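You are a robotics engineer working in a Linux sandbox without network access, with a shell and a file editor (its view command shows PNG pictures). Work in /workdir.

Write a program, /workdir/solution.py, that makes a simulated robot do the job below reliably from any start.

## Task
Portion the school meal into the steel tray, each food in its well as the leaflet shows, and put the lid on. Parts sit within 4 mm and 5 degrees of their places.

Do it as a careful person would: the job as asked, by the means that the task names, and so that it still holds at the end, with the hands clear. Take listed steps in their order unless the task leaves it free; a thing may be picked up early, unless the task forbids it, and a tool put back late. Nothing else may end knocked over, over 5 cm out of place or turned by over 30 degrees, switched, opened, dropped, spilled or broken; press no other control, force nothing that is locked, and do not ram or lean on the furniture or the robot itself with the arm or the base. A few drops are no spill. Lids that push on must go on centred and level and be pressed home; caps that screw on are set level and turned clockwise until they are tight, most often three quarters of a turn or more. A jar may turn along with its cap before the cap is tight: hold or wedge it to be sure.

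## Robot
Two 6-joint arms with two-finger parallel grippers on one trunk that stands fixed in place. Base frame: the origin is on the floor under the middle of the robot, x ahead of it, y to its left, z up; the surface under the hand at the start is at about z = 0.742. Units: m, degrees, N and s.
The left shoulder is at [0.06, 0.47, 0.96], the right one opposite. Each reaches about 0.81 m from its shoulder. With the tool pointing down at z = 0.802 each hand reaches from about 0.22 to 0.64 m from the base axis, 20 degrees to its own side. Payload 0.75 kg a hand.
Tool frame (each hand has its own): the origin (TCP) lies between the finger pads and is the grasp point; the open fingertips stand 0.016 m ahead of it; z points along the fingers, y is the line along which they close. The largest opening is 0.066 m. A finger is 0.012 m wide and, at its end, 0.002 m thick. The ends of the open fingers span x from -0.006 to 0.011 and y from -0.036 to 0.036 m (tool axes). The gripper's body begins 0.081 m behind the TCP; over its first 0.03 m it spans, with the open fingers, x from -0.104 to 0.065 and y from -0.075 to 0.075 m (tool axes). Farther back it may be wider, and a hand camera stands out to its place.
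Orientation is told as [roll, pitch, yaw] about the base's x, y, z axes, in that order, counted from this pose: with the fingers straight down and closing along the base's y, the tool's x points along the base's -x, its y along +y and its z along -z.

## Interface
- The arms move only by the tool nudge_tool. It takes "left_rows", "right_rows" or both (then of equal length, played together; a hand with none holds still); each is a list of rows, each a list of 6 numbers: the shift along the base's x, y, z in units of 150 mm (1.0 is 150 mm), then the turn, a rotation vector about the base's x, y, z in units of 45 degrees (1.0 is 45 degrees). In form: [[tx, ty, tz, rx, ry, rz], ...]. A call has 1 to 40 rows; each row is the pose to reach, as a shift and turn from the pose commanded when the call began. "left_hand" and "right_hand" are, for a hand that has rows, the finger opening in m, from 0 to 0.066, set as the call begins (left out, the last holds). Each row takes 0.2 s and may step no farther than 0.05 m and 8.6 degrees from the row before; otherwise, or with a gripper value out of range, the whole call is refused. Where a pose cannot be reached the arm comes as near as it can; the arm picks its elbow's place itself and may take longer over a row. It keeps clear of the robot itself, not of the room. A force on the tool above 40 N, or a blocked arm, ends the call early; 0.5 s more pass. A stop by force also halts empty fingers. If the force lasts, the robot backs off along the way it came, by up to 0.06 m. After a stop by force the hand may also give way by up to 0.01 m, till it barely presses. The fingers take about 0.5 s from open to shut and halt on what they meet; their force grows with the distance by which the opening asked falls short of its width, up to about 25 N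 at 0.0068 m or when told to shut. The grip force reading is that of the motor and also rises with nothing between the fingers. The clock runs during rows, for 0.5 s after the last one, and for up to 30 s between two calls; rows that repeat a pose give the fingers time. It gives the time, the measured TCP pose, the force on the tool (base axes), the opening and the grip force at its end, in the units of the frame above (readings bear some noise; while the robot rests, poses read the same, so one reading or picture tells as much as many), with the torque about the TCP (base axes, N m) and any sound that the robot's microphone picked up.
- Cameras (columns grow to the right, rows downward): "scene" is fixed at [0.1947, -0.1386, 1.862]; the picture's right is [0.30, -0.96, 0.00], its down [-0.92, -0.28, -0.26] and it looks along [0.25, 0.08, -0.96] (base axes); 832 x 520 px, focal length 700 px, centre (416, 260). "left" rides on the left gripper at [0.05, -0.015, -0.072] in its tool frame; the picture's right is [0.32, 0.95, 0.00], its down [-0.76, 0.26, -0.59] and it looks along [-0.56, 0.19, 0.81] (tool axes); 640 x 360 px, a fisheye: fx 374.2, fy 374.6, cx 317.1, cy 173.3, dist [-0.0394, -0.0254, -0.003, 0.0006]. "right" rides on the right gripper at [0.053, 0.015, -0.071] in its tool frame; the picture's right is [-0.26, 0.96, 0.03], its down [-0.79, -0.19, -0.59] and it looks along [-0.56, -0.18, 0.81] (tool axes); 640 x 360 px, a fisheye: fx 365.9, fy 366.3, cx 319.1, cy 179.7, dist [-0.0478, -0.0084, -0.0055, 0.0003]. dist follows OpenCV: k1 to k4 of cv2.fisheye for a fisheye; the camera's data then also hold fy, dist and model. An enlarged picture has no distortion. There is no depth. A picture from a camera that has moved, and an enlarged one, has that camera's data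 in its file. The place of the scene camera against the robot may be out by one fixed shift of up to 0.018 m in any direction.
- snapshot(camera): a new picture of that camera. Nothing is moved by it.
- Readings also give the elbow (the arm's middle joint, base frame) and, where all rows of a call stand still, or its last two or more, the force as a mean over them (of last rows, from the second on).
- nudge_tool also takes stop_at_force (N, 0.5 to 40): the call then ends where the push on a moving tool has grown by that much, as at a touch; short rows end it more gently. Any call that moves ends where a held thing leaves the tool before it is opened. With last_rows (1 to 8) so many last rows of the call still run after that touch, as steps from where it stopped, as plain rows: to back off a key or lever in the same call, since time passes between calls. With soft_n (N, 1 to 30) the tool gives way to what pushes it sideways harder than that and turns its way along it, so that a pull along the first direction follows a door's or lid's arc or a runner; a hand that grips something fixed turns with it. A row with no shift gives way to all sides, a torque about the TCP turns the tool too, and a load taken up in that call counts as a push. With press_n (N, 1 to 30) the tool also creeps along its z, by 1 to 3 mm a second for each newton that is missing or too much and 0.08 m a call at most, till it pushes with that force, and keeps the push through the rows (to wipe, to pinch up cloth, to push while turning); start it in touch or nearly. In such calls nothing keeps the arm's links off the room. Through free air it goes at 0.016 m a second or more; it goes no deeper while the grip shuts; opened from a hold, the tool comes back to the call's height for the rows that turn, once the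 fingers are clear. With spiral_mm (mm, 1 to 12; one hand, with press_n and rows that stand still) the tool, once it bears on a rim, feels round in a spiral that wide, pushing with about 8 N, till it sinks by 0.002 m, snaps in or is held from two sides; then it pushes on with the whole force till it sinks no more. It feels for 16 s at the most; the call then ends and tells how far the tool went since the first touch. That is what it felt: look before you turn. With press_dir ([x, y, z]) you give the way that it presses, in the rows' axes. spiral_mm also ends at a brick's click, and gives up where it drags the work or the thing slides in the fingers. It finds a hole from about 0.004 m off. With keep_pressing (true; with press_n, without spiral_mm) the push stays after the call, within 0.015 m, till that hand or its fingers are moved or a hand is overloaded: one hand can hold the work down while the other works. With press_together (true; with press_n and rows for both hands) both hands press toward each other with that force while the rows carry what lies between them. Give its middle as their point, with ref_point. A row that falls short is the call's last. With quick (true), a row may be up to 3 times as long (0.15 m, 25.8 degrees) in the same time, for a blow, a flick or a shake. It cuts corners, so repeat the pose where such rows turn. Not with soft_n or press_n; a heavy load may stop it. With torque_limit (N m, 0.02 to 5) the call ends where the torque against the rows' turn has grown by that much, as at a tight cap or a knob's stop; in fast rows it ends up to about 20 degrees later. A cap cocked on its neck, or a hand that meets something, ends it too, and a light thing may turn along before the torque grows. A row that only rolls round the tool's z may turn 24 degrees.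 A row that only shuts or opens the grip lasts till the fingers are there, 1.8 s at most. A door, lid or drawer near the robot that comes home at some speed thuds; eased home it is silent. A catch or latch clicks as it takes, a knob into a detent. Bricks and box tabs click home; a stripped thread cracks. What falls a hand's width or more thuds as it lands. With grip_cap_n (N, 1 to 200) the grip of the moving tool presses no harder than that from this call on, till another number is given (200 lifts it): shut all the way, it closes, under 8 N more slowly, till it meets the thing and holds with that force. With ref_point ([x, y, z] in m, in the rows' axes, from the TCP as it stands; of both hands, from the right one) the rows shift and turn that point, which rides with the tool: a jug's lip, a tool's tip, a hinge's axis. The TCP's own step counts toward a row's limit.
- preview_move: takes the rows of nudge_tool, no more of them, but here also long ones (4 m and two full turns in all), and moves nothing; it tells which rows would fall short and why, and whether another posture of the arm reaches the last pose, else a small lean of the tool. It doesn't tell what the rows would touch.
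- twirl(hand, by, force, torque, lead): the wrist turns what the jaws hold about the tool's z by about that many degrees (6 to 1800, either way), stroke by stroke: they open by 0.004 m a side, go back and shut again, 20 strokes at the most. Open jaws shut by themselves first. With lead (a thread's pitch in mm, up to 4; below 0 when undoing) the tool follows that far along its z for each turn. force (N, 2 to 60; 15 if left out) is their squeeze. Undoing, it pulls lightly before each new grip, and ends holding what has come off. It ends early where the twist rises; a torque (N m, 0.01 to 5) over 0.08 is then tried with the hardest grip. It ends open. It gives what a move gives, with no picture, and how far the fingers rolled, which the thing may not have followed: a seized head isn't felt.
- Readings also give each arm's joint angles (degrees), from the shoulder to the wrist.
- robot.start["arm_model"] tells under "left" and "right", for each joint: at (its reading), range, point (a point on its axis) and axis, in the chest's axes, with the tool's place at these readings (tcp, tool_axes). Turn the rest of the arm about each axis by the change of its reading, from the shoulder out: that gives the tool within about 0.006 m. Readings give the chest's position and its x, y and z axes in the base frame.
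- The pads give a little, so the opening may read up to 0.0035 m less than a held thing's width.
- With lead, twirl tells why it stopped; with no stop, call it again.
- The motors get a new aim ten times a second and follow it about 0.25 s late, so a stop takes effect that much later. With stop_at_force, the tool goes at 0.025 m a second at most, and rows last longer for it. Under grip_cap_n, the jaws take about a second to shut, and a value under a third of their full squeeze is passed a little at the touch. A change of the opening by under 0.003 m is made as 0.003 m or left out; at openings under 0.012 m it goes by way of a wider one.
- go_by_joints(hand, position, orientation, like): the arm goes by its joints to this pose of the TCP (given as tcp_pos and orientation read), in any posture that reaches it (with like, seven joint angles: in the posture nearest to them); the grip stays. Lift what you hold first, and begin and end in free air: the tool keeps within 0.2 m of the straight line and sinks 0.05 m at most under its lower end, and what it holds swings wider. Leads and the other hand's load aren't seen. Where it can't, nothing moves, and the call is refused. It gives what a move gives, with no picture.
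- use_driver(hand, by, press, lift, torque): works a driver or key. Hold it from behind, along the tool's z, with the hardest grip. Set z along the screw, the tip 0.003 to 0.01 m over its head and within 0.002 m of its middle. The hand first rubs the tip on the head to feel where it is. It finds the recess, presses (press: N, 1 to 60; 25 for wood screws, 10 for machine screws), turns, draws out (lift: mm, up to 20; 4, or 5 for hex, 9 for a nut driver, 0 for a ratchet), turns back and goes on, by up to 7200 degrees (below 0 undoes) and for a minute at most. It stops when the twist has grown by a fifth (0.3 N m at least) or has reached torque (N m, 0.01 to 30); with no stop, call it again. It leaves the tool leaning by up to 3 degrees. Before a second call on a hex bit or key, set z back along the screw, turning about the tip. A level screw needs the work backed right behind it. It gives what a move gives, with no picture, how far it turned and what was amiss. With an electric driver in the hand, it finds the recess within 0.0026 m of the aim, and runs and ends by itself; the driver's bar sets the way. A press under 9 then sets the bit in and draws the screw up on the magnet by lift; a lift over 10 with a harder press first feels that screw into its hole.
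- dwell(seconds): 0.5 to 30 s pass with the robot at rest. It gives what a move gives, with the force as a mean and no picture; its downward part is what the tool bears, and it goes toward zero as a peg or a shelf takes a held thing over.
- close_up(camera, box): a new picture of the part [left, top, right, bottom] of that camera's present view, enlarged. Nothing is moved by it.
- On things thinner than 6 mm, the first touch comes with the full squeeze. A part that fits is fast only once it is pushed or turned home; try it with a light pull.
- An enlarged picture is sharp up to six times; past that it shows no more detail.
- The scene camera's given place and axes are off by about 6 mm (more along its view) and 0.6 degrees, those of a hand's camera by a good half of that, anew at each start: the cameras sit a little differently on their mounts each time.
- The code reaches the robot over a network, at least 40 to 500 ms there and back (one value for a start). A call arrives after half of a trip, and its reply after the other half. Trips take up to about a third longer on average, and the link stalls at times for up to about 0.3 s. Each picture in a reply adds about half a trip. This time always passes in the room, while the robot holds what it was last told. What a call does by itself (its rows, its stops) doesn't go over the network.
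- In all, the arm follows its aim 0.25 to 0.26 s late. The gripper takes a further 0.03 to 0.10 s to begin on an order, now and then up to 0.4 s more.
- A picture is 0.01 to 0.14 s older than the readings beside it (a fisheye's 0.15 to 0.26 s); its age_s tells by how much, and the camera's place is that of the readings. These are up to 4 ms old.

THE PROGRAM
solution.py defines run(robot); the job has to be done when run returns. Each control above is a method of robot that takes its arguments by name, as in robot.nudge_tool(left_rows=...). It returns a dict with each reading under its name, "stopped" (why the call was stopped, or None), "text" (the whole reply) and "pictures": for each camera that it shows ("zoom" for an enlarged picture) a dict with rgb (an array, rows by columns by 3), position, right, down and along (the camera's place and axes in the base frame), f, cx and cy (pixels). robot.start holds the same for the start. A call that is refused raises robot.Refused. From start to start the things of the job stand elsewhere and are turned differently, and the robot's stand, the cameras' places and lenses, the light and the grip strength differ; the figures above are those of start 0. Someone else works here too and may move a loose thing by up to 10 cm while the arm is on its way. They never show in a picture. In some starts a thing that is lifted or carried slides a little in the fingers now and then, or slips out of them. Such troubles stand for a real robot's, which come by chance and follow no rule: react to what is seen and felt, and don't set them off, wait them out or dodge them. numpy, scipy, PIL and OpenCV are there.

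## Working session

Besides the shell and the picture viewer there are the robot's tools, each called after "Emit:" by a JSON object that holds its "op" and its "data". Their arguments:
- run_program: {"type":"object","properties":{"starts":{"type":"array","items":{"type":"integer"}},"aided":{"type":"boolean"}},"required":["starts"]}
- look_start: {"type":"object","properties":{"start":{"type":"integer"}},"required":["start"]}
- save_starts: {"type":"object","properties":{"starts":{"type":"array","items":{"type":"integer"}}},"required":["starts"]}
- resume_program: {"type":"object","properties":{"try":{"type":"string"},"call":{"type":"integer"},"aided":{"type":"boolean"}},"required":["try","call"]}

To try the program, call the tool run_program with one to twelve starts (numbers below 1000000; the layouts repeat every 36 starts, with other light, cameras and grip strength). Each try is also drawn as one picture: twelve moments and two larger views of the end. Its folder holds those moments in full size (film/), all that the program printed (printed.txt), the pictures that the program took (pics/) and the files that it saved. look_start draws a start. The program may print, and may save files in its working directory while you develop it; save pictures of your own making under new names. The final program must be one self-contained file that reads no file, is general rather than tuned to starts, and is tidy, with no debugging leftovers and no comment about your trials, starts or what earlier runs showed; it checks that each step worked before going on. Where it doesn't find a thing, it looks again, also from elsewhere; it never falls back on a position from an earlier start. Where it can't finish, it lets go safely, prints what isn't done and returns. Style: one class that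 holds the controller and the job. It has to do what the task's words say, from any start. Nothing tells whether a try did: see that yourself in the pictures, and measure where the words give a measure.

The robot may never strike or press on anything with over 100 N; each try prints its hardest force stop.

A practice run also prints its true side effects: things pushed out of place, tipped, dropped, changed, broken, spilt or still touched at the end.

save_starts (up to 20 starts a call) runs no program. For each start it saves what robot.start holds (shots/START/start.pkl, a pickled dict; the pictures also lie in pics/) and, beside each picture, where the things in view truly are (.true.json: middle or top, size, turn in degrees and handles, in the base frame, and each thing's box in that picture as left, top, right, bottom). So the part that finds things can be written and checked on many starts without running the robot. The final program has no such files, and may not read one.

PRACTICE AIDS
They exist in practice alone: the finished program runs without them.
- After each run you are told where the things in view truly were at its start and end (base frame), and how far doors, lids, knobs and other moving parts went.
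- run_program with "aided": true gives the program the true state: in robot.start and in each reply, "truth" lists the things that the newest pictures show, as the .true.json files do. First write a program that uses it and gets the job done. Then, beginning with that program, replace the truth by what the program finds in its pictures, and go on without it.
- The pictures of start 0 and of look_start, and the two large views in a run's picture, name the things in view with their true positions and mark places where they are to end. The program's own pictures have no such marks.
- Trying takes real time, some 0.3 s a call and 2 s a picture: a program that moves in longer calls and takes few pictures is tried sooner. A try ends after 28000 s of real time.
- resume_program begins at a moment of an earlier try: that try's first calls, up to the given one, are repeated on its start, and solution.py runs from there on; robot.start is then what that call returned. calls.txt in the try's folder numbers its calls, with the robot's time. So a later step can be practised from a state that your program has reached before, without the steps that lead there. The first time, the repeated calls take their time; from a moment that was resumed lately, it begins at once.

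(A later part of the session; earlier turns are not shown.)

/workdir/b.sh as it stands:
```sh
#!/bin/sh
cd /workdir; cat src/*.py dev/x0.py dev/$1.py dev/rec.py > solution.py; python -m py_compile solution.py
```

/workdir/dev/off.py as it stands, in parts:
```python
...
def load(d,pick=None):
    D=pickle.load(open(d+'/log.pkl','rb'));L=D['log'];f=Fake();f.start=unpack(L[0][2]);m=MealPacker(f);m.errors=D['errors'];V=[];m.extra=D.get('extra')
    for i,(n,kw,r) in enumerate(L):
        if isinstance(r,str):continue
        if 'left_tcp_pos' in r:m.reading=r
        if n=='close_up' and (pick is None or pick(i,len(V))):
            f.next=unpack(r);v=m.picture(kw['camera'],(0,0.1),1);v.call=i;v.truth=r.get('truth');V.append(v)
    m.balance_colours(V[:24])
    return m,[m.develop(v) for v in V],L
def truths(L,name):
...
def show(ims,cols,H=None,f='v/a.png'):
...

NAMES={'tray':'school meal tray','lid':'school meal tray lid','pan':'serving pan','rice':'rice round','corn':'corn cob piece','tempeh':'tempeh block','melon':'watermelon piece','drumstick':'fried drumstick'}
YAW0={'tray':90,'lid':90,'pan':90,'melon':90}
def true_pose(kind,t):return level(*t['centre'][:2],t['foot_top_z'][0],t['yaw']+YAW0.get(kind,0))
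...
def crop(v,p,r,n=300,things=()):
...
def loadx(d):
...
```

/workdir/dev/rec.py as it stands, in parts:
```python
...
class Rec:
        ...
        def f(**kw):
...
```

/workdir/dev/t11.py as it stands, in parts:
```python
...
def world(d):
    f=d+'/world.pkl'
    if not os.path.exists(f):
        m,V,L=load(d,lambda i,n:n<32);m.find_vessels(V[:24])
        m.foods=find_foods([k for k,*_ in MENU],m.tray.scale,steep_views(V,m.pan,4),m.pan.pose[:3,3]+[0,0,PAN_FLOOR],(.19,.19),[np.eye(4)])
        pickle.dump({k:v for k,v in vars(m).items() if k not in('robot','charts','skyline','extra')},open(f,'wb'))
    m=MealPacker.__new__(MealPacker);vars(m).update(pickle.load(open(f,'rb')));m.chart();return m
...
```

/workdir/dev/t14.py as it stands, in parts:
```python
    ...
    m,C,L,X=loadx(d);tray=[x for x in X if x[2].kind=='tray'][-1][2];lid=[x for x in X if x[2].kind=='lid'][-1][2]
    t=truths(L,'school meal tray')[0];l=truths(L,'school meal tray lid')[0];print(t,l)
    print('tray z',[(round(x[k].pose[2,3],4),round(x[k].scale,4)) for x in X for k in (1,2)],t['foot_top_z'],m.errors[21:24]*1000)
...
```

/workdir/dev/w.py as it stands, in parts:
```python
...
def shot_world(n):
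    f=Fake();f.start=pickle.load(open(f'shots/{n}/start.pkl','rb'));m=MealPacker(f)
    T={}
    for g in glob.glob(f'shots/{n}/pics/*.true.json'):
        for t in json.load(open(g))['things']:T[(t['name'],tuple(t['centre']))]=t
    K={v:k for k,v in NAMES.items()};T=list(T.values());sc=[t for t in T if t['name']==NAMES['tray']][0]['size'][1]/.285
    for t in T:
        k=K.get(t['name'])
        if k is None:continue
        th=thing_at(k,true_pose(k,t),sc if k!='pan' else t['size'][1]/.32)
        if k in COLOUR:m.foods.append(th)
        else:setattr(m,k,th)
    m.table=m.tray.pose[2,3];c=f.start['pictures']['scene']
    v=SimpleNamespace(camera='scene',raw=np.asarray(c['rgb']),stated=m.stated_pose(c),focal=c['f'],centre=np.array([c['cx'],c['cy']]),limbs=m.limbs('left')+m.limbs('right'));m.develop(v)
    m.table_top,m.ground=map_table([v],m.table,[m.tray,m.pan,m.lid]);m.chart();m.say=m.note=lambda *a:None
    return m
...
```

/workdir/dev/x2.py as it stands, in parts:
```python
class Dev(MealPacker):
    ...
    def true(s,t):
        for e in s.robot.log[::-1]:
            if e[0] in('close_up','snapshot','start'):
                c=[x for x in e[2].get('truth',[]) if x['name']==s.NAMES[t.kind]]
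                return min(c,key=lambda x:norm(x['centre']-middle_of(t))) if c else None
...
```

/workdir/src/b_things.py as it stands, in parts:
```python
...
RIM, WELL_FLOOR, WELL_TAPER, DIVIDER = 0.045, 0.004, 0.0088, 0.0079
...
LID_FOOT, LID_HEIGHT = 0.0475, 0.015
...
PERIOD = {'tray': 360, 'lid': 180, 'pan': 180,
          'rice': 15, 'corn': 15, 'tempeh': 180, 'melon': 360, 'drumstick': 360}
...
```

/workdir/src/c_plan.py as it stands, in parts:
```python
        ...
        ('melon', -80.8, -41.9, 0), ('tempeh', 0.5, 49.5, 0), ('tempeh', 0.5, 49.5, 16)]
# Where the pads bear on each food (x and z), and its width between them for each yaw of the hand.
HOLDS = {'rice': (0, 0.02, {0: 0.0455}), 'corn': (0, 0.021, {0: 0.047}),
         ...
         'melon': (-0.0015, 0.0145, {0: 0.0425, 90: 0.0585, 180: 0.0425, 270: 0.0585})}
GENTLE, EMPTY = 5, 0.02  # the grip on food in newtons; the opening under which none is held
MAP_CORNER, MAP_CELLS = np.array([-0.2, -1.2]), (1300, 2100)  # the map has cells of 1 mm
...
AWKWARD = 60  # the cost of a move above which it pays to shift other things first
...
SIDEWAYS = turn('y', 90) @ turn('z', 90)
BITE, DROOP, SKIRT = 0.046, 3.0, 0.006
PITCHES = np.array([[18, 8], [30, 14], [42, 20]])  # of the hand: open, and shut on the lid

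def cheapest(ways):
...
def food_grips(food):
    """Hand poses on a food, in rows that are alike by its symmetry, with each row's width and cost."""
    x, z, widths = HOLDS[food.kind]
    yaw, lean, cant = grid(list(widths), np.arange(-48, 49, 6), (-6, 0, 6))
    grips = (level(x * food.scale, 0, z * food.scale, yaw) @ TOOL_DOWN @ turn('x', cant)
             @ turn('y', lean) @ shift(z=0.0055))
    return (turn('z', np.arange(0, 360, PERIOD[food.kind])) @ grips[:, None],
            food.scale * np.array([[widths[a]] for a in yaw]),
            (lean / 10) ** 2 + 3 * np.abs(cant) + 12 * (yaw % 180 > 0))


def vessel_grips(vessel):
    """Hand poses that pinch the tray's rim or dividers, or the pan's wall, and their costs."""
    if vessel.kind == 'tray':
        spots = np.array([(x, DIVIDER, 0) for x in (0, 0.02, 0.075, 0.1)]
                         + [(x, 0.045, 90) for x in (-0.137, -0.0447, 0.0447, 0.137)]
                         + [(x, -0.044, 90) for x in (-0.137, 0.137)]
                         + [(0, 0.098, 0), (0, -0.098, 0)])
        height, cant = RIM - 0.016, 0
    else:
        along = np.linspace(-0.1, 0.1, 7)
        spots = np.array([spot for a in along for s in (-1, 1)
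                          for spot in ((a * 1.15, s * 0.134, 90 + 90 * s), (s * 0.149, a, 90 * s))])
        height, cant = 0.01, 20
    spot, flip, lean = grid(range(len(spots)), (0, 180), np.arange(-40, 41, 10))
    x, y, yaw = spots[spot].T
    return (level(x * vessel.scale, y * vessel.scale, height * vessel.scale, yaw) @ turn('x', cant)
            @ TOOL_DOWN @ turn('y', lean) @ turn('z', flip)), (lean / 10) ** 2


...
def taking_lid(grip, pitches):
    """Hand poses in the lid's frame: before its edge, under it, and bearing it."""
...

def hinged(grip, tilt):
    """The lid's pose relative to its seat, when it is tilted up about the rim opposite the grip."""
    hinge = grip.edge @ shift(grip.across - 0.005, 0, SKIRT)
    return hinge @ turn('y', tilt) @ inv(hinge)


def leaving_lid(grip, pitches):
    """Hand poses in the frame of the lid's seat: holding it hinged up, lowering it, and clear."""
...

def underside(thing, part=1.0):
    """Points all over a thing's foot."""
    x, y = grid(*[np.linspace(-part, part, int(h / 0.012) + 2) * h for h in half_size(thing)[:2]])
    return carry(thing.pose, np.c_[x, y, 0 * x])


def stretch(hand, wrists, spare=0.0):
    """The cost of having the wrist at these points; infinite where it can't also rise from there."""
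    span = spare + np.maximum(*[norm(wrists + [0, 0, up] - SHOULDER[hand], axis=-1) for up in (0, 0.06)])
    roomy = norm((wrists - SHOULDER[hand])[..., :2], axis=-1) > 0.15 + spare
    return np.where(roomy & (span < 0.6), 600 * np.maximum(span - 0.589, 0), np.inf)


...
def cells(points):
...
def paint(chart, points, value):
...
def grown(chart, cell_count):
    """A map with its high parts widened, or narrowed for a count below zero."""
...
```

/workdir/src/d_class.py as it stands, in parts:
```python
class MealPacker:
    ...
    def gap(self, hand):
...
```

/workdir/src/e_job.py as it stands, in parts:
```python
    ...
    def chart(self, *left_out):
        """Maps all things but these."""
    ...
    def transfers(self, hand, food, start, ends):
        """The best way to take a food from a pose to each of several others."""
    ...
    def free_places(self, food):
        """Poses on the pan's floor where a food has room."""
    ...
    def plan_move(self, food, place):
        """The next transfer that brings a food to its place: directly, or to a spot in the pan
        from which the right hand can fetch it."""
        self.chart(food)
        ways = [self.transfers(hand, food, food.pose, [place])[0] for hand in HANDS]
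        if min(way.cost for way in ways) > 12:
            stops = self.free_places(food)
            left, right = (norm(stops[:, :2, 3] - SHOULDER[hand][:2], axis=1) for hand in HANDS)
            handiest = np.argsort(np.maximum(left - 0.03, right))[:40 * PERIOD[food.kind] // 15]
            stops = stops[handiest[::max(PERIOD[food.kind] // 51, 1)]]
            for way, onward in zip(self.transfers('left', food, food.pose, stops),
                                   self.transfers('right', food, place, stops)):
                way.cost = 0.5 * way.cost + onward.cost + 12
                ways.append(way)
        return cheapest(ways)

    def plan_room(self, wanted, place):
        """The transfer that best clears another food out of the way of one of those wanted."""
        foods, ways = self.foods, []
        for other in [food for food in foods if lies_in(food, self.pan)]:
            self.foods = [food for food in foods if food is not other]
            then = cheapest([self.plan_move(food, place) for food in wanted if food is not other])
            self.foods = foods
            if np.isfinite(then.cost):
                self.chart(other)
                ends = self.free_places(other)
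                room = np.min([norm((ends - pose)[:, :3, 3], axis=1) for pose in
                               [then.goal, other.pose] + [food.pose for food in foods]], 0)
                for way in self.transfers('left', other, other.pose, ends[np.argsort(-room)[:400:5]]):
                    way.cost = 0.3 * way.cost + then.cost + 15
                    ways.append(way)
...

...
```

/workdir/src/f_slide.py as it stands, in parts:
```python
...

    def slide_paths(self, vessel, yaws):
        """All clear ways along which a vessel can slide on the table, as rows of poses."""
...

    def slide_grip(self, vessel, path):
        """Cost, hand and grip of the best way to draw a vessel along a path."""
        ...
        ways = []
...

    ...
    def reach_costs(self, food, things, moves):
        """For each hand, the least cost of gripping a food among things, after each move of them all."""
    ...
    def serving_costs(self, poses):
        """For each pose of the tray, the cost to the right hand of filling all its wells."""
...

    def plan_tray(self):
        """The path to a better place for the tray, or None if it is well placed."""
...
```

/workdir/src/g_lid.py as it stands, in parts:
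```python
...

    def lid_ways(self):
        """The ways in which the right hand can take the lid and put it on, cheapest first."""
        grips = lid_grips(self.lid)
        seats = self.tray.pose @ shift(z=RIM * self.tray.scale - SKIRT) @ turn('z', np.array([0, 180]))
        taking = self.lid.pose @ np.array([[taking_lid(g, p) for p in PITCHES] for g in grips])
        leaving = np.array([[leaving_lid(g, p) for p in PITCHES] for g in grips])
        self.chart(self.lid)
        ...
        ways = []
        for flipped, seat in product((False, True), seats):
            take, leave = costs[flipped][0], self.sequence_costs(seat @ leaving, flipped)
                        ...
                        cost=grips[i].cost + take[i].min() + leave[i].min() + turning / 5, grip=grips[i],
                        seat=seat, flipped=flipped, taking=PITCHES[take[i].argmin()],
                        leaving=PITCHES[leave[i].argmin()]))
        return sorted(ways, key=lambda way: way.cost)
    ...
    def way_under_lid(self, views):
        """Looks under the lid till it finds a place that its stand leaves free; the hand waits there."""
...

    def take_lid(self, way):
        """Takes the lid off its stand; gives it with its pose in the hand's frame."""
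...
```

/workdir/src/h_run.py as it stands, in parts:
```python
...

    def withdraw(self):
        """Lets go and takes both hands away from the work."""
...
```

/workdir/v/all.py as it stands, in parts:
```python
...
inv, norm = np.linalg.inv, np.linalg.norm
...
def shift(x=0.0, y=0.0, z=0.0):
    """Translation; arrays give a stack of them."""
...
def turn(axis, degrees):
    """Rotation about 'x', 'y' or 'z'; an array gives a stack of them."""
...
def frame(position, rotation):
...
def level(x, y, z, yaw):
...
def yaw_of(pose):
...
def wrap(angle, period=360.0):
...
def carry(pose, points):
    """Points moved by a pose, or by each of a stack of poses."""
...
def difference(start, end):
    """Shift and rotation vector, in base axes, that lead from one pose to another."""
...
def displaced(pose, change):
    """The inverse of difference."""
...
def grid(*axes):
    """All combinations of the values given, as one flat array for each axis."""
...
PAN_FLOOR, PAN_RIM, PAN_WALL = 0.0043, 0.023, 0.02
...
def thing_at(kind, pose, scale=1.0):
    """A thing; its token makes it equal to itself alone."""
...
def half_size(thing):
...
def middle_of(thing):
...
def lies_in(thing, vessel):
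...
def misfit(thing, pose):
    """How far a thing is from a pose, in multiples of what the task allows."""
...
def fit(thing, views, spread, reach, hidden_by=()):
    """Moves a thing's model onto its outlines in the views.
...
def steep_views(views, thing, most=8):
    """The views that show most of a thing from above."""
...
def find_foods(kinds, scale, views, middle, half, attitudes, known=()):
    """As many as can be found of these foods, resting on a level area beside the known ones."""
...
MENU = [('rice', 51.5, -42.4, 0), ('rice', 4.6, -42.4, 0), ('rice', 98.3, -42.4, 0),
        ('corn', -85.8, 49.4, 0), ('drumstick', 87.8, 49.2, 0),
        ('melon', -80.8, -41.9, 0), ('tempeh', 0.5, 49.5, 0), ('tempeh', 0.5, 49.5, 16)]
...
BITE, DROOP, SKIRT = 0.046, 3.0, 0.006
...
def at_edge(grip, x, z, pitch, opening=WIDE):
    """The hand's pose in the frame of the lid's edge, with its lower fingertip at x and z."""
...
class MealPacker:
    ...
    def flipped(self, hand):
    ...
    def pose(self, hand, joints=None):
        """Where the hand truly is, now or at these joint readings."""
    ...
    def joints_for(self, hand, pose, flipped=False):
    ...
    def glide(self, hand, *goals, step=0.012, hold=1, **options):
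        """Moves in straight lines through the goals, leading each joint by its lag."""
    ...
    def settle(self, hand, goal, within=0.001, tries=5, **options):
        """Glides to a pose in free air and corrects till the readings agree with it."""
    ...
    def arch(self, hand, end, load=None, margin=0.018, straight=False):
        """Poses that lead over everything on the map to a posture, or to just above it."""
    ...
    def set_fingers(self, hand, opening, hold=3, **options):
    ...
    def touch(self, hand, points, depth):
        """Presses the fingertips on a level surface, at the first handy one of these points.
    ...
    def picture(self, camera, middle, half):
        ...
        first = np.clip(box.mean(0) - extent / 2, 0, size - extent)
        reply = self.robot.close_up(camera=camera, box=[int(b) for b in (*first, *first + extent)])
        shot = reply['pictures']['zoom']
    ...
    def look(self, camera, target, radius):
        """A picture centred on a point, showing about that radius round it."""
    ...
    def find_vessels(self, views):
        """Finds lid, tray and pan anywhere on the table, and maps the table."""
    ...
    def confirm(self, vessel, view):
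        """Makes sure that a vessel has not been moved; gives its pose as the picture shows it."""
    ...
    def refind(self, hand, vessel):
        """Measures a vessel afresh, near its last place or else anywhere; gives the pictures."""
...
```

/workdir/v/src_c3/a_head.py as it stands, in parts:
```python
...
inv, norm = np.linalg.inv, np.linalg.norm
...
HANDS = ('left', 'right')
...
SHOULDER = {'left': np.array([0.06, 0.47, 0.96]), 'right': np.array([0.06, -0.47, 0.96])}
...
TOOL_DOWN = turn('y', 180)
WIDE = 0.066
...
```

View /workdir/v/a.png

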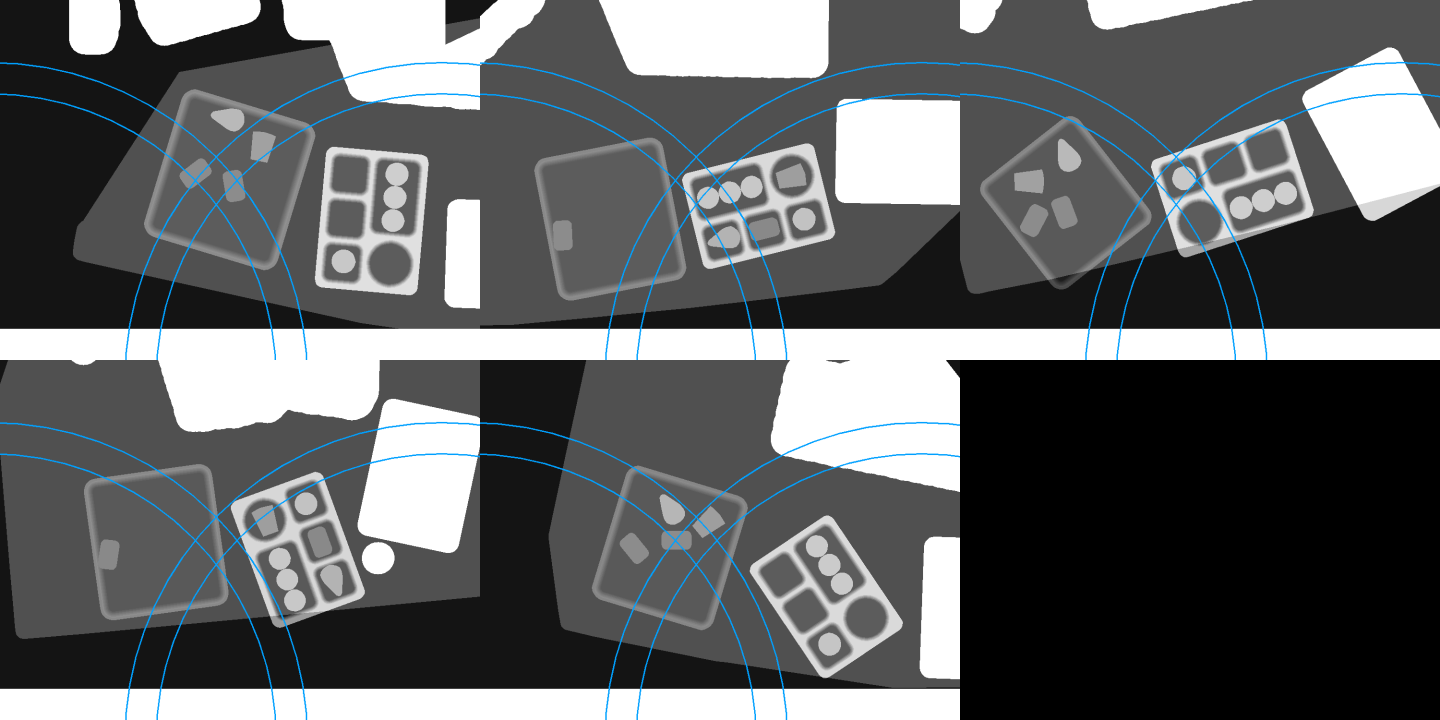

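```bash
cd /workdir/dev && sed -i "s/f.start=unpack(L\[0\]\[2\]);m=MealPacker(f);/f.start=unpack(L[0][2]);m=MealPacker(f);m.say=m.note=lambda *a:None;/" off.py && cat > t18.py <<'E'
from off import *
I=[]
for d in ('runs/016_start47','runs/016_start65'):
    m,V,L=load(d,lambda i,n:n<32);m.find_vessels(V[:24])
    F=find_foods([k for k,*_ in MENU],m.tray.scale,steep_views(V,m.pan,4),m.pan.pose[:3,3]+[0,0,PAN_FLOOR],(.19,.19),[np.eye(4)])
    t=truths(L,'serving pan')[0];print(m.pan.scale,yaw_of(m.pan.pose),m.pan.pose[:3,3],t,[(f.kind,(inv(m.pan.pose)@f.pose)[:2,3]*1000) for f in F if f.kind=='tempeh'])
    I.append(crop(V[28],middle_of(m.pan),.2,500,[m.pan]+F))
show(I,2)
E
python t18.py
```

```text
0.9964307118617385 11.547191345521911 [0.43 0.24 0.74] {'name': 'serving pan', 'centre': [0.424, 0.239, 0.757], 'size': [0.287, 0.301, 0.023], 'yaw': -79.0, 'tilt': 0, 'foot_top_z': [0.745, 0.769]} [('tempeh', array([-10.86,  25.34])), ('tempeh', array([-13.52, 103.57]))]
0.9834122430751265 8.417215822119365 [0.53 0.19 0.74] {'name': 'serving pan', 'centre': [0.531, 0.185, 0.756], 'size': [0.283, 0.297, 0.022], 'yaw': -82.0, 'tilt': 0, 'foot_top_z': [0.745, 0.766]} [('tempeh', array([-5.81, -4.38])), ('tempeh', array([-12.3 , 103.51]))]
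```

View /workdir/v/a.png

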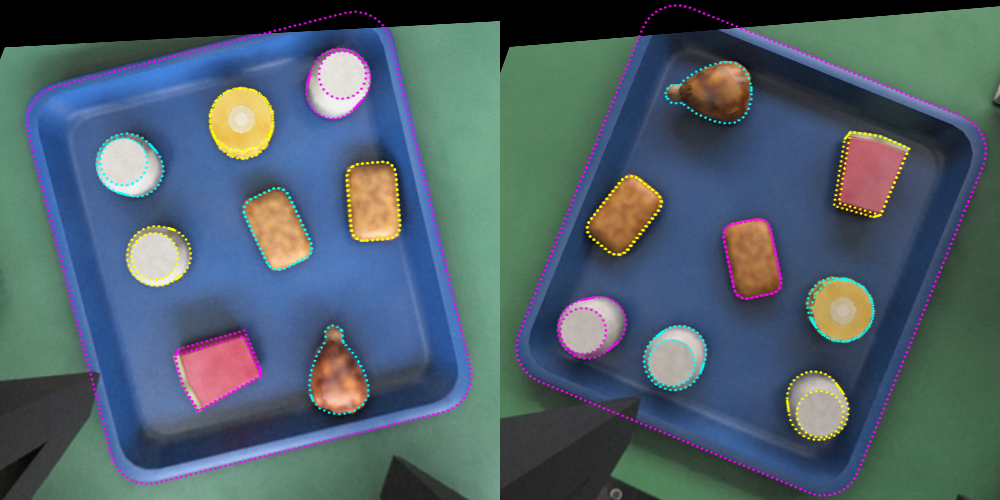

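```bash
cd /workdir && sed -i "s#t\['size'\]\[1\]/.32#t['size'][0]/.288#" dev/w.py && python - <<'E'
p='src/c_plan.py';s=open(p).read()
a=s.index("# Where the pads bear");b=s.index("GENTLE, EMPTY")
s=s[:a]+'''# The holds on each food: where the pads bear (x and z), the hand's yaw, the width, and a cost.
HOLDS = {'rice': [(0, 20, 0, 45.5, 0)], 'corn': [(0, 21, 0, 47, 0)],
         'tempeh': [(0, 9.5, 0, 38.5, 0), (0, 12, 0, 38.5, 14)],
         'drumstick': [(-14, 16.5, yaw, 45, 0) for yaw in (0, 180)],
         'melon': [(-1.5, 14.5, yaw, 42.5, 0) for yaw in (0, 180)]
         + [(-1.5, 14.5, yaw, 58.5, 12) for yaw in (90, 270)]}
'''+s[b:]
a=s.index("    x, z, widths = HOLDS");b=s.index("def vessel_grips")
s=s[:a]+'''    hold, lean, cant = grid(range(len(HOLDS[food.kind])), np.arange(-48, 49, 6), (-6, 0, 6))
    x, z, yaw, width, cost = np.array(HOLDS[food.kind])[hold].T
    size = food.scale / 1000
    grips = (level(x * size, 0, z * size, yaw) @ TOOL_DOWN @ turn('x', cant) @ turn('y', lean)
             @ shift(z=0.0055))
    return (turn('z', np.arange(0, 360, PERIOD[food.kind])) @ grips[:, None], size * width[:, None],
            cost + (lean / 10) ** 2 + 3 * np.abs(cant))


'''+s[b:]
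open(p,'w').write(s)

p='src/e_job.py';s=open(p).read()
a=s.index("        if min(way.cost for way in ways) > 12:");b=s.index("    def plan_room")
s=s[:a]+'''        free = self.free_places(food)
        left, right = (norm(free[:, :2, 3] - SHOULDER[hand][:2], axis=1) for hand in HANDS)
        for hand, remote in zip(HANDS, (np.maximum(left - 0.03, right), np.abs(right - 0.56))):
            if cheapest(ways).cost > (12 if hand == 'left' else AWKWARD):
                handiest = np.argsort(remote)[:40 * PERIOD[food.kind] // 15]
                stops = free[handiest[::max(PERIOD[food.kind] // 51, 1)]]
                for way, onward in zip(self.transfers(hand, food, food.pose, stops),
                                       self.transfers('right', food, place, stops)):
                    way.cost = (0.5 if hand == 'left' else 1) * way.cost + onward.cost + 12
                    ways.append(way)
        return cheapest(ways)

'''+s[b:]
open(p,'w').write(s)

p='src/f_slide.py';s=open(p).read()
a=s.index("    def slide_paths");b=s.index("    def slide_grip")
s=s[:a]+'''    def slide_paths(self, vessel, yaws, *ignored):
        """Staying put and all clear ways along which a vessel can slide, as rows of poses."""
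        self.chart(vessel, *self.foods, *ignored)
        blocked = (grown(self.charts[-1], 5) > self.ground.min()).astype(np.uint8)
        if vessel is self.tray:
            paint(blocked, underside(thing_at('pan', self.pan_home, self.pan.scale), 1.05), 1)
        x, y, yaw, late = grid(*[np.arange(-0.24, 0.241, 0.015)] * 2, yaws, (1, 3))
        ends, rim = shift(x, y) @ vessel.pose @ turn('z', yaw), rim_of(vessel)
        clear = (self.table_top[cells(carry(ends, 0.7 * rim))].all(1) & ((late == 1) | (yaw != 0))
                 & ~blocked[cells(carry(ends, rim))].any(1))
        x, y, yaw, late = (a[clear, None] for a in (x, y, yaw, late))
        share = np.linspace(0.125, 1, 8)
        paths = shift(x * share, y * share) @ vessel.pose @ turn('z', yaw * share ** late)
        paint(blocked, underside(vessel, 1.03), 0)
        return np.r_[[[vessel.pose] * 8], paths[~blocked[cells(carry(paths, rim))].any((1, 2))]]

    def slide_costs(self, vessel, paths):
        """The cost of each path by its length, its turn and how far it ends over the table's edge."""
        change = inv(vessel.pose) @ paths[:, -1]
        borne = self.table_top[cells(carry(paths[:, -1], 0.9 * rim_of(vessel)))].mean(1)
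        return 150 * norm(change[:, :3, 3], axis=1) + 0.2 * np.abs(yaw_of(change)) + 100 * (1 - borne)

'''+s[b:]
a=s.index("    def plan_tray")
s=s[:a]+'''    def fetching_costs(self, poses, wanted=()):
        """For each pose of the pan, the cost of getting its food to the right hand."""
        pan = self.pan
        spots = carry(poses, 0.7 * rim_of(pan))
        left, right = (norm((spots - SHOULDER[hand])[..., :2], axis=2) for hand in HANDS)
        relay = 12 + (np.maximum(np.maximum(left, right).min(1) - 0.585, 0) / 0.009) ** 2
        foods, total = [food for food in self.foods if lies_in(food, pan)], np.zeros(len(poses))
        for food in foods:
            left, right = self.reach_costs(food, [pan] + [f for f in foods if f is not food],
                                           poses @ inv(pan.pose))
            total += np.minimum(right, 0.5 * left + relay) * (1 / len(wanted) if food in wanted else 0.3)
        return total

    def plan_tray(self):
        """The path to a better place for the tray, or None if it is well placed. The place must
        also leave the pan room to come within reach, and the hand room for the lid."""
        tray, home = self.tray, self.tray.pose
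        pans = self.slide_paths(self.pan, PAN_TURNS, tray)
        fetching = self.fetching_costs(pans[:, -1]) + self.slide_costs(self.pan, pans)
        rims = carry(pans[:, -1], rim_of(self.pan))
        paths = self.slide_paths(tray, TRAY_TURNS)
        costs = self.serving_costs(paths[:, -1]) + self.slide_costs(tray, paths)
        has_room = np.any(np.abs(paths[1:, -1] - home).max((1, 2)) < 1e-6)
        costs[0] += -25 if has_room else 60
        best, lowest = 0, np.inf
        self.plan_log = [round(float(costs[0])), len(paths)] #DEV
        for _ in range(40):
            i = costs.argmin()
            if costs[i] + fetching.min() >= lowest - 10:
                break
            pose = paths[i, -1]
            cost = costs[i] + (0.5 * self.slide_grip(tray, paths[i])[0] if i else 0)
            apart = np.any(np.abs(carry(inv(pose), rims)[..., :2]) > half_size(tray)[:2] + 0.016, 2)
            cost += np.min(fetching[apart.all(1)], initial=fetching[0])
            if cost < lowest:
                tray.pose = pose
                cost += np.mean(([way.cost for way in self.lid_ways()] + [150] * 8)[:8])
                tray.pose = home
            if cost < lowest:
                best, lowest = i, cost
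                self.plan_log[2:] = [_, round(float(costs[i])), round(float(cost))] #DEV
            change = inv(pose) @ paths[:, -1]
            alike = (norm(change[:, :3, 3], axis=1) < 0.03) & (np.abs(yaw_of(change)) < 15)
            costs[alike if i else 0] = np.inf
        return paths[best] if best else None

    def plan_pan(self, wanted):
        """The path to a place where the pan's food is handier, or None if there is none."""
        paths = self.slide_paths(self.pan, PAN_TURNS)
        costs = self.fetching_costs(paths[:, -1], wanted) + self.slide_costs(self.pan, paths)
        for i in np.argsort(costs)[:12]:
            if costs[i] < costs[0] - 6 and np.isfinite(self.slide_grip(self.pan, paths[i])[0]):
                return paths[i]
        return None
'''
open(p,'w').write(s)
p='src/c_plan.py';s=open(p).read()
s=s.replace('''def stretch(hand''','''def rim_of(vessel):
    """Points round a vessel, in its own frame."""
    foot = carry(inv(vessel.pose), underside(vessel))
    sides = np.sum(np.abs(foot[:, :2]) > 0.99 * half_size(vessel)[:2], 1, keepdims=True)
    return (foot * np.where(sides == 2, 0.96, 1))[sides[:, 0] > 0]


def stretch(hand''')
s=s.replace("TRUNK = ","TRAY_TURNS, PAN_TURNS = np.arange(-120, 121, 10), np.arange(-24, 25, 12)\nTRUNK = ",1)
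s=s.replace("PITCHES = np.array([[18, 8], [30, 14], [42, 20]])  # of the hand: open, and shut on the lid","""# Pitches of the hand to choose from, open and shut on the lid: for taking it and for leaving it.
TAKING, LEAVING = np.array([[18, 8], [30, 14], [42, 20]]), np.array([[36, 14], [30, 11], [42, 20]])""")
open(p,'w').write(s)
p='src/g_lid.py';s=open(p).read()
s=s.replace("taking_lid(g, p) for p in PITCHES","taking_lid(g, p) for p in TAKING").replace("leaving_lid(g, p) for p in PITCHES","leaving_lid(g, p) for p in LEAVING").replace("PITCHES[take","TAKING[take").replace("PITCHES[leave","LEAVING[leave")
open(p,'w').write(s)
E
cd dev; export OMP_NUM_THREADS=1 OPENBLAS_NUM_THREADS=1; (python t16.py $(seq 0 17) > ../v/o1.txt 2>&1 &  python t16.py $(seq 18 35) > ../v/o2.txt 2>&1; wait); cat ../v/o1.txt ../v/o2.txt | sed -E 's/ >?[rcmt]L?[0-3]?[0-9]\b//g'
```

```text
0 TRAY(-60,45,-20) PAN(-60,0,0 l37) dL67 PAN(60,-0,-0 l33) 23s
1 >d28 d15 11s
2 TRAY(-90,-45,90) >d41 d27 15s
3 TRAY(-60,-15,0) >d28 d15 15s
4 >d28 d16 12s
5 TRAY(0,30,40) >d59 d15 15s
6 TRAY(-30,-45,10) >d46 d34 16s
7 TRAY(-90,75,-40) PAN(-30,-45,0 l14) >d28 d16 PAN(30,45,-0 l3) 20s
8 >d42 d29 11s
9 TRAY(-45,-30,-20) PAN(-45,-45,0) >d38 d26 PAN(45,45,0 l6) 24s
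10 >d29 d16 11s
11 dL17 PAN(-30,-60,0 l25) PAN(30,60,0 l3) 13s
12 >d30 d15 9s
13 TRAY(-45,0,60) PAN(-30,-45,0 l3) >d29 d17 PAN(30,45,0 l4) 25s
14 TRAY(-135,-45,80 r65) >d33 d21 17s
15 TRAY(-105,0,50) PAN(-60,-90,-24 l21) >d29 d17 PAN(60,90,24 l26) 22s
16 TRAY(-75,45,0) PAN(-15,-15,0 l4) >d41 d26 PAN(15,15,0 l6) 17s
17 TRAY(0,30,100) PAN(-105,-45,12 l52) >d39 d27 PAN(105,45,-12 l39) 21s
18 TRAY(-15,0,0) >d38 d17 14s
19 >d48 d36 12s
20 >d29 d17 10s
21 >d28 d15 11s
22 TRAY(-45,75,-20) >d29 d16 20s
23 TRAY(30,0,0) TRAY(30,0,10) >d33 d20 41s
24 >d28 d16 13s
25 >d45 d15 10s
26 TRAY(-45,0,0) >c47 PAN(-60,-75,0 l7) >d27 d14 PAN(60,75,-0 l8) 21s
27 TRAY(-45,45,-10) >d37 d21 19s
28 TRAY(-75,-45,-20) PAN(-30,-45,0) >d29 d16 PAN(30,45,0 l5) 24s
29 TRAY(-105,75,40) >c44 PAN(-75,-30,12 l10) >d58 d46 PAN(75,30,-12 l30) 25s
30 TRAY(30,30,-40) >d42 d17 33s
31 >d45 d31 >t42 12s
32 TRAY(-15,75,0) >d50 d38 >t41 16s
33 TRAY(-15,30,-80) PAN(0,-75,0) >d28 d16 PAN(-0,75,0 l3) 20s
34 TRAY(-60,-90,0) >d39 d27 18s
35 >d54 d26 11s
```

```bash
cd /workdir/dev && cat > t19.py <<'E'
from off import *
I=[]
for d,cs,e,h,r in (('runs/021_start3',(104,107,115),(-.1409,0),0,180),('runs/021_start7',(86,89,96),(-.1492,-.06),15,0),('runs/021_start14',(103,105,113),(-.1485,0),0,180)):
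    m,C,L,X=loadx(d);tray=[x for x in X if x[2].kind=='tray'][-1][2];lid=[x for x in X if x[2].kind=='lid'][-1][2]
    g=SimpleNamespace(edge=shift(*e),heading=h,roll=r);held=inv(g.edge@at_edge(g,BITE,.003,-DROOP,.009))
    for c in cs:
        k=c
        while L[k][0]!='nudge_tool':k-=1
        m.reading=L[k][2];v=C[c];T={t['name']:t for t in v.truth};G=tray.pose@inv(true_pose('tray',T[NAMES['tray']]));tl=T[NAMES['lid']]
        a=thing_at('lid',m.pose('right')@held,lid.scale);b=fit(a,[v],(.004,.005,.003,.7,1.2,2,0),.015)
        tc=carry(G,np.array(tl['centre']))[0]
        print(c,'guess',(middle_of(a)-tc)@a.pose[:3,:3]*1e3,'fit',(middle_of(b)-tc)@a.pose[:3,:3]*1e3,'yaw',wrap(np.array([yaw_of(a.pose),yaw_of(b.pose)])-yaw_of(G)-tl['yaw']-90,180),'tilt %.1f'%np.degrees(np.arccos(b.pose[2,2])),tl['tilt'],'m%.2f s%.2f'%(b.match,b.seen))
        if c!=cs[2]:I.append(crop(v,middle_of(b),.21,330,[b]))
show(I,4)
E
python t19.py
```

```text
104 guess [1.73 2.39 2.93] fit [ 1.81 -1.29  3.91] yaw [1.63 0.65] tilt 11.1 11 m0.97 s0.46
107 guess [-0.92  5.64  2.78] fit [-1.33 -0.19  2.92] yaw [ 0.76 -0.4 ] tilt 17.1 17 m0.66 s0.96
115 guess [-0.47  6.17  2.24] fit [-0.88  0.07  2.5 ] yaw [1.52 0.36] tilt 16.1 16 m0.80 s0.96
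86 guess [-0.7  -3.87  4.61] fit [-1.92 -1.17  3.45] yaw [-0.08 -0.52] tilt 11.2 11 m0.98 s0.56
89 guess [-0.66 -2.87  4.99] fit [-1.53 -0.01  4.37] yaw [0.64 0.29] tilt 12.4 11 m0.69 s0.96
96 guess [-0.65 -3.38  4.7 ] fit [-1.19 -0.47  4.24] yaw [0.47 0.18] tilt 11.4 10 m0.76 s0.96
103 guess [1.95 1.89 6.14] fit [0.47 0.49 3.59] yaw [ 0.05 -0.2 ] tilt 11.9 10 m0.98 s0.58
105 guess [-0.16 -0.21  6.35] fit [-0.48  0.44  3.44] yaw [-0.9  -0.06] tilt 12.1 11 m0.83 s0.96
113 guess [-0.6   0.6   6.63] fit [-1.32  1.11  4.24] yaw [-0.91 -0.11] tilt 11.3 10 m0.84 s0.96
```

View /workdir/v/a.png

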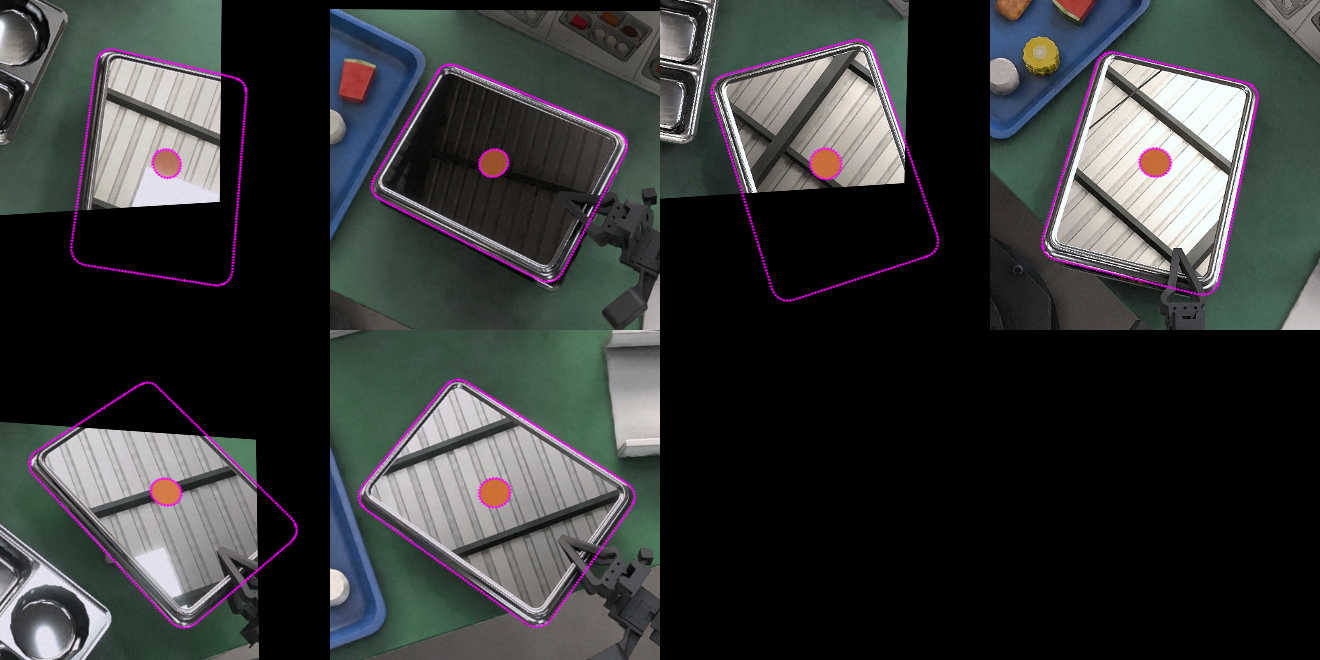

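```bash
cd /workdir && python - <<'E'
p='src/c_plan.py';s=open(p).read()
s=s.replace("BITE, DROOP, SKIRT = 0.046, 3.0, 0.006","BITE, DROOP, SKIRT, OVERSHOOT = 0.046, 4.0, 0.006, 0.012")
a=s.index("def hinged");b=s.index("def underside")
s=s[:a]+'''def holding_lid(grip):
    """The pose of the shut hand in the lid's frame."""
    return grip.edge @ at_edge(grip, BITE, 0.004, -DROOP, 0.009)


def hinged(grip, pitches):
    """The lid's pose relative to its seat, when it leans on the rim opposite the grip."""
    hinge = grip.edge @ shift(grip.across - 0.005, 0, SKIRT)
    return shift(z=-0.004) @ hinge @ turn('y', pitches[1] + DROOP) @ inv(hinge)


def leaving_lid(grip, pitches):
    """Hand poses in the frame of the lid's seat: holding it hinged up, lowering it, and clear."""
    lowered = at_edge(grip, BITE * np.cos(np.radians(pitches[0])) - 0.004, SKIRT + 0.006, pitches[0])
    return np.array([hinged(grip, pitches) @ holding_lid(grip), grip.edge @ lowered,
                     grip.edge @ shift(-0.06) @ lowered])


'''+s[b:]
open(p,'w').write(s)
p='src/g_lid.py';s=open(p).read()
s=s.replace("        seats = self.tray.pose @ shift(z=RIM * self.tray.scale - SKIRT) @ turn('z', np.array([0, 180]))\n","")
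s=s.replace("product((False, True), seats)","product((False, True), self.seats())")
s=s.replace('''    def lid_ways(self):''','''    def seats(self):
        """The two poses in which the lid sits on the tray."""
        return self.tray.pose @ level(0, 0, (RIM - SKIRT) * self.tray.scale, np.array([0, 180]))

    def lid_ways(self):''')
a=s.index("    def take_lid")
s=s[:a]+'''    def lid_in_hand(self, held):
        """The held lid as the scene camera shows it, with its pose in the hand's frame."""
        lid = thing_at('lid', self.pose('right') @ held.pose, held.scale)
        view = self.look('scene', middle_of(lid), 0.21)
        for reach in (0.015, 0.04):
            seen = fit(lid, [view], np.array([0.25, 0.35, 0.1, 45, 80, 140, 0]) * reach, reach)
            self.note(lid, seen, view) #DEV
            if seen.match > 0.45 and self.gap('right') > 0.002:
                return thing_at('lid', inv(self.pose('right')) @ seen.pose, seen.scale)
        raise RuntimeError('the lid has slipped')

    def carry_lid(self, held, goal):
        """Moves the hand that holds the lid straight on, till it is above a pose."""
        end = self.joints_for('right', goal, self.flipped('right'))
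        self.glide('right', *self.arch('right', end, held, straight=True), step=0.02, hold=3)

    def fetch_lid(self, way):
        """Takes the lid and leans it on the tray's far rim; if that fails, it goes back on its stand."""
        before, under, bearing = self.lid.pose @ taking_lid(way.grip, way.taking)
        self.confirm(self.lid, self.look('scene', middle_of(self.lid), 0.21))
        self.glide('right', under, step=0.008)
        self.glide('right', bearing, step=0.005)
        self.set_fingers('right', 0, hold=7, grip_cap_n=7)
        self.set_fingers('right', 0, grip_cap_n=200)
        self.say('shut', self.gap('right'), self.reading['right_grip_force'], difference(bearing, self.pose('right'))) #DEV
        held = thing_at('lid', inv(holding_lid(way.grip)), self.lid.scale)
        goal = shift(*OVERSHOOT * (way.seat @ way.grip.edge)[:3, 0]) @ way.seat @ hinged(way.grip, way.leaving)
        try:
            self.glide('right', shift(z=0.04) @ bearing, step=0.006, hold=2)
            held = self.lid_in_hand(held)
            self.confirm(self.tray, self.look('scene', middle_of(self.tray), 0.2))
            self.carry_lid(held, goal @ inv(held.pose))
            for _ in range(2):
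                held = self.lid_in_hand(held)
                self.settle('right', shift(z=0.024) @ goal @ inv(held.pose), 0.0015, 3)
            self.glide('right', goal @ inv(held.pose), step=0.004)
        except RuntimeError:
            if self.gap('right') > 0.002:
                self.carry_lid(held, shift(z=0.04) @ bearing)
                self.glide('right', bearing, step=0.006)
                self.set_fingers('right', WIDE)
                self.glide('right', under, before, step=0.006)
            raise

    def lower_lid(self, way):
        """Draws the lid back till its skirt hooks on the far rim, and lets it down off the finger."""
        _, lowered, clear = way.seat @ leaving_lid(way.grip, way.leaving)
        outward = -(way.seat @ way.grip.edge)[:3, 0]
        paint(self.ground, underside(self.lid, 0.9), int(1000 * (self.lid.pose[2, 3] + SKIRT)))
        self.lid.pose = way.seat
        self.chart()
        self.peek('down') #DEV
        self.set_fingers('right', 0.02)
        self.glide('right', shift(*(OVERSHOOT + 0.002) * outward) @ self.pose('right'), step=0.003)
        self.peek('hooked') #DEV
        self.set_fingers('right', WIDE, hold=4)
        self.glide('right', lowered, step=0.004)
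        self.peek('low') #DEV
        for further in (0, 0.025, 0.05):
            self.glide('right', shift(*further * outward) @ clear, step=0.004, hold=2)
            seen = fit(self.lid, [self.look('scene', middle_of(self.lid), 0.23)],
                       (0.015, 0.015, 0.002, 0, 0, 3, 0), 0.035)
            self.note(self.lid, seen, None) #DEV
            self.lid.pose = seen.pose
            if (seen.pose - way.seat)[:3, 3] @ outward < further + 0.012:
                break
        self.peek('out') #DEV
        self.chart()

    def press_lid(self):
        """Presses the lid home; while it rides on the rim, it is rubbed round till it drops."""
        top = shift(z=LID_HEIGHT * self.lid.scale)
        for radius in (0.004, 0.007, 0.011, 0.016, 0.016):
            self.refind('right', self.lid)
            seat = min(self.seats(), key=lambda pose: misfit(self.lid, pose))
            if misfit(self.lid, seat) > 20:
                break
            proud = self.touch('right', (self.lid.pose @ top)[None, :3, 3], 0.004) - (seat @ top)[2, 3]
            self.say('proud', proud, difference(seat, self.lid.pose), self.reading['right_contact_force']) #DEV
            if proud < 0.0017:
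                self.glide('right', shift(z=-0.012) @ self.pose('right'), step=0.003, hold=3)
                self.say('pressed', self.reading['right_contact_force']) #DEV
                self.glide('right', shift(z=0.04) @ self.pose('right'))
                return
            change = difference(self.lid.pose, seat) * [1, 1, 0, 0, 0, 1] * (radius < 0.005)
            middle = shift(z=-0.007) @ displaced(self.pose('right'), change)
            turns = np.linspace(0, 4 * np.pi, 25)
            spiral = radius * np.minimum(turns / 6, 1) * np.array([np.cos(turns), np.sin(turns)])
            self.glide('right', shift(z=-0.006) @ self.pose('right'), *shift(*spiral) @ middle, middle,
                       step=0.004)
            self.glide('right', shift(z=0.04) @ middle)
        raise RuntimeError('the lid does not sit on the tray')
'''
open(p,'w').write(s)
p='src/h_run.py';s=open(p).read()
s=s.replace('''    def withdraw(self):''','''    def cover(self):
        views = self.refind('right', self.lid)
        if norm((self.lid.pose - self.tray.pose)[:2, 3]) > 0.08:
            self.refind('right', self.tray)
            way = self.way_under_lid(views)
            self.fetch_lid(way)
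            self.lower_lid(way)
        self.press_lid()

    def withdraw(self):''')
open(p,'w').write(s)
E
cat > dev/x0.py <<'E'

class Base(MealPacker):
    NAMES={'tray':'school meal tray','lid':'school meal tray lid','pan':'serving pan','rice':'rice round','corn':'corn cob piece','tempeh':'tempeh block','melon':'watermelon piece','drumstick':'fried drumstick'}
    YAW0={'tray':90,'lid':90,'pan':90,'melon':90}
    extra=[];G=None;out=None
    def say(s,*a):
        f=lambda x:(np.round(x*[1e3,1e3,1e3,1,1,1],1).tolist() if x.shape==(6,) else x.round(4).tolist()) if isinstance(x,np.ndarray) else round(float(x),4) if isinstance(x,(float,np.floating)) else x
        s.out=s.out or open('say.txt','w');print(len(s.robot.log)-1,*map(f,a),file=s.out,flush=True)
    def true(s,t):
        for e in s.robot.log[::-1]:
            if e[0] in('close_up','snapshot','start'):
                c=[x for x in e[2].get('truth',[]) if x['name']==s.NAMES[t.kind]]
                return min(c,key=lambda x:norm(x['centre']-middle_of(t))) if c else None
    def tpose(s,t):
        x=s.true(t)
        return None if x is None else level(*x['centre'],x['yaw']+s.YAW0.get(t.kind,0))@shift(z=-half_size(t)[2]/2)
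    def note(s,guess,seen,view):
        s.extra.append((len(s.robot.log)-1,dict(vars(guess)),dict(vars(seen))))
        p=s.tpose(guess);e='-'
        if p is not None:
            if guess.kind=='tray' and view is None:s.G=shift(*(seen.pose-p)[:3,3])
            e=difference(seen.pose,p if s.G is None else s.G@p);e[5]=wrap(yaw_of(p)-yaw_of(seen.pose),PERIOD[guess.kind])*(PERIOD[guess.kind]>15);e[3:5]=s.true(guess)['tilt'],0
        s.say('  see',guess.kind,'m%.2f s%.2f'%(seen.match,seen.seen),difference(guess.pose,seen.pose),'err',e)
    def peek(s,tag):
        if 'truth' not in s.robot.start:return
        s.look('scene',middle_of(s.tray),.24);l,t=s.tpose(s.lid),s.tpose(s.tray)
        if l is None or t is None:return
        rel=difference(np.eye(4),inv(t)@l);rel[5]=wrap(rel[5],180);rel[3]=s.true(s.lid)['tilt']
        s.say(tag,rel,'tray',difference(s.tray.pose,s.G@t))
    def survey(s):
        s.say('survey');super().survey()
        if not hasattr(s,'saved'):s.saved=1;_pk.dump({k:v for k,v in vars(s).items() if k not in('robot','charts','skyline','extra','out')},open('world.pkl','wb'))
    def persist(s,step,tries):
        def f():
            try:step()
            except Exception as e:s.say('TROUBLE',repr(e),[(x.name,x.lineno) for x in _tb.extract_tb(e.__traceback__)][1:]);raise
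        return super().persist(f,tries)
E
cat > dev/x5.py <<'E'

class Dev(Base):pass
E
cat > dev/x4.py <<'E'

class Dev(Base):
    def serve(s,c):pass
E
./b.sh x5
```

```text
(no output)
```

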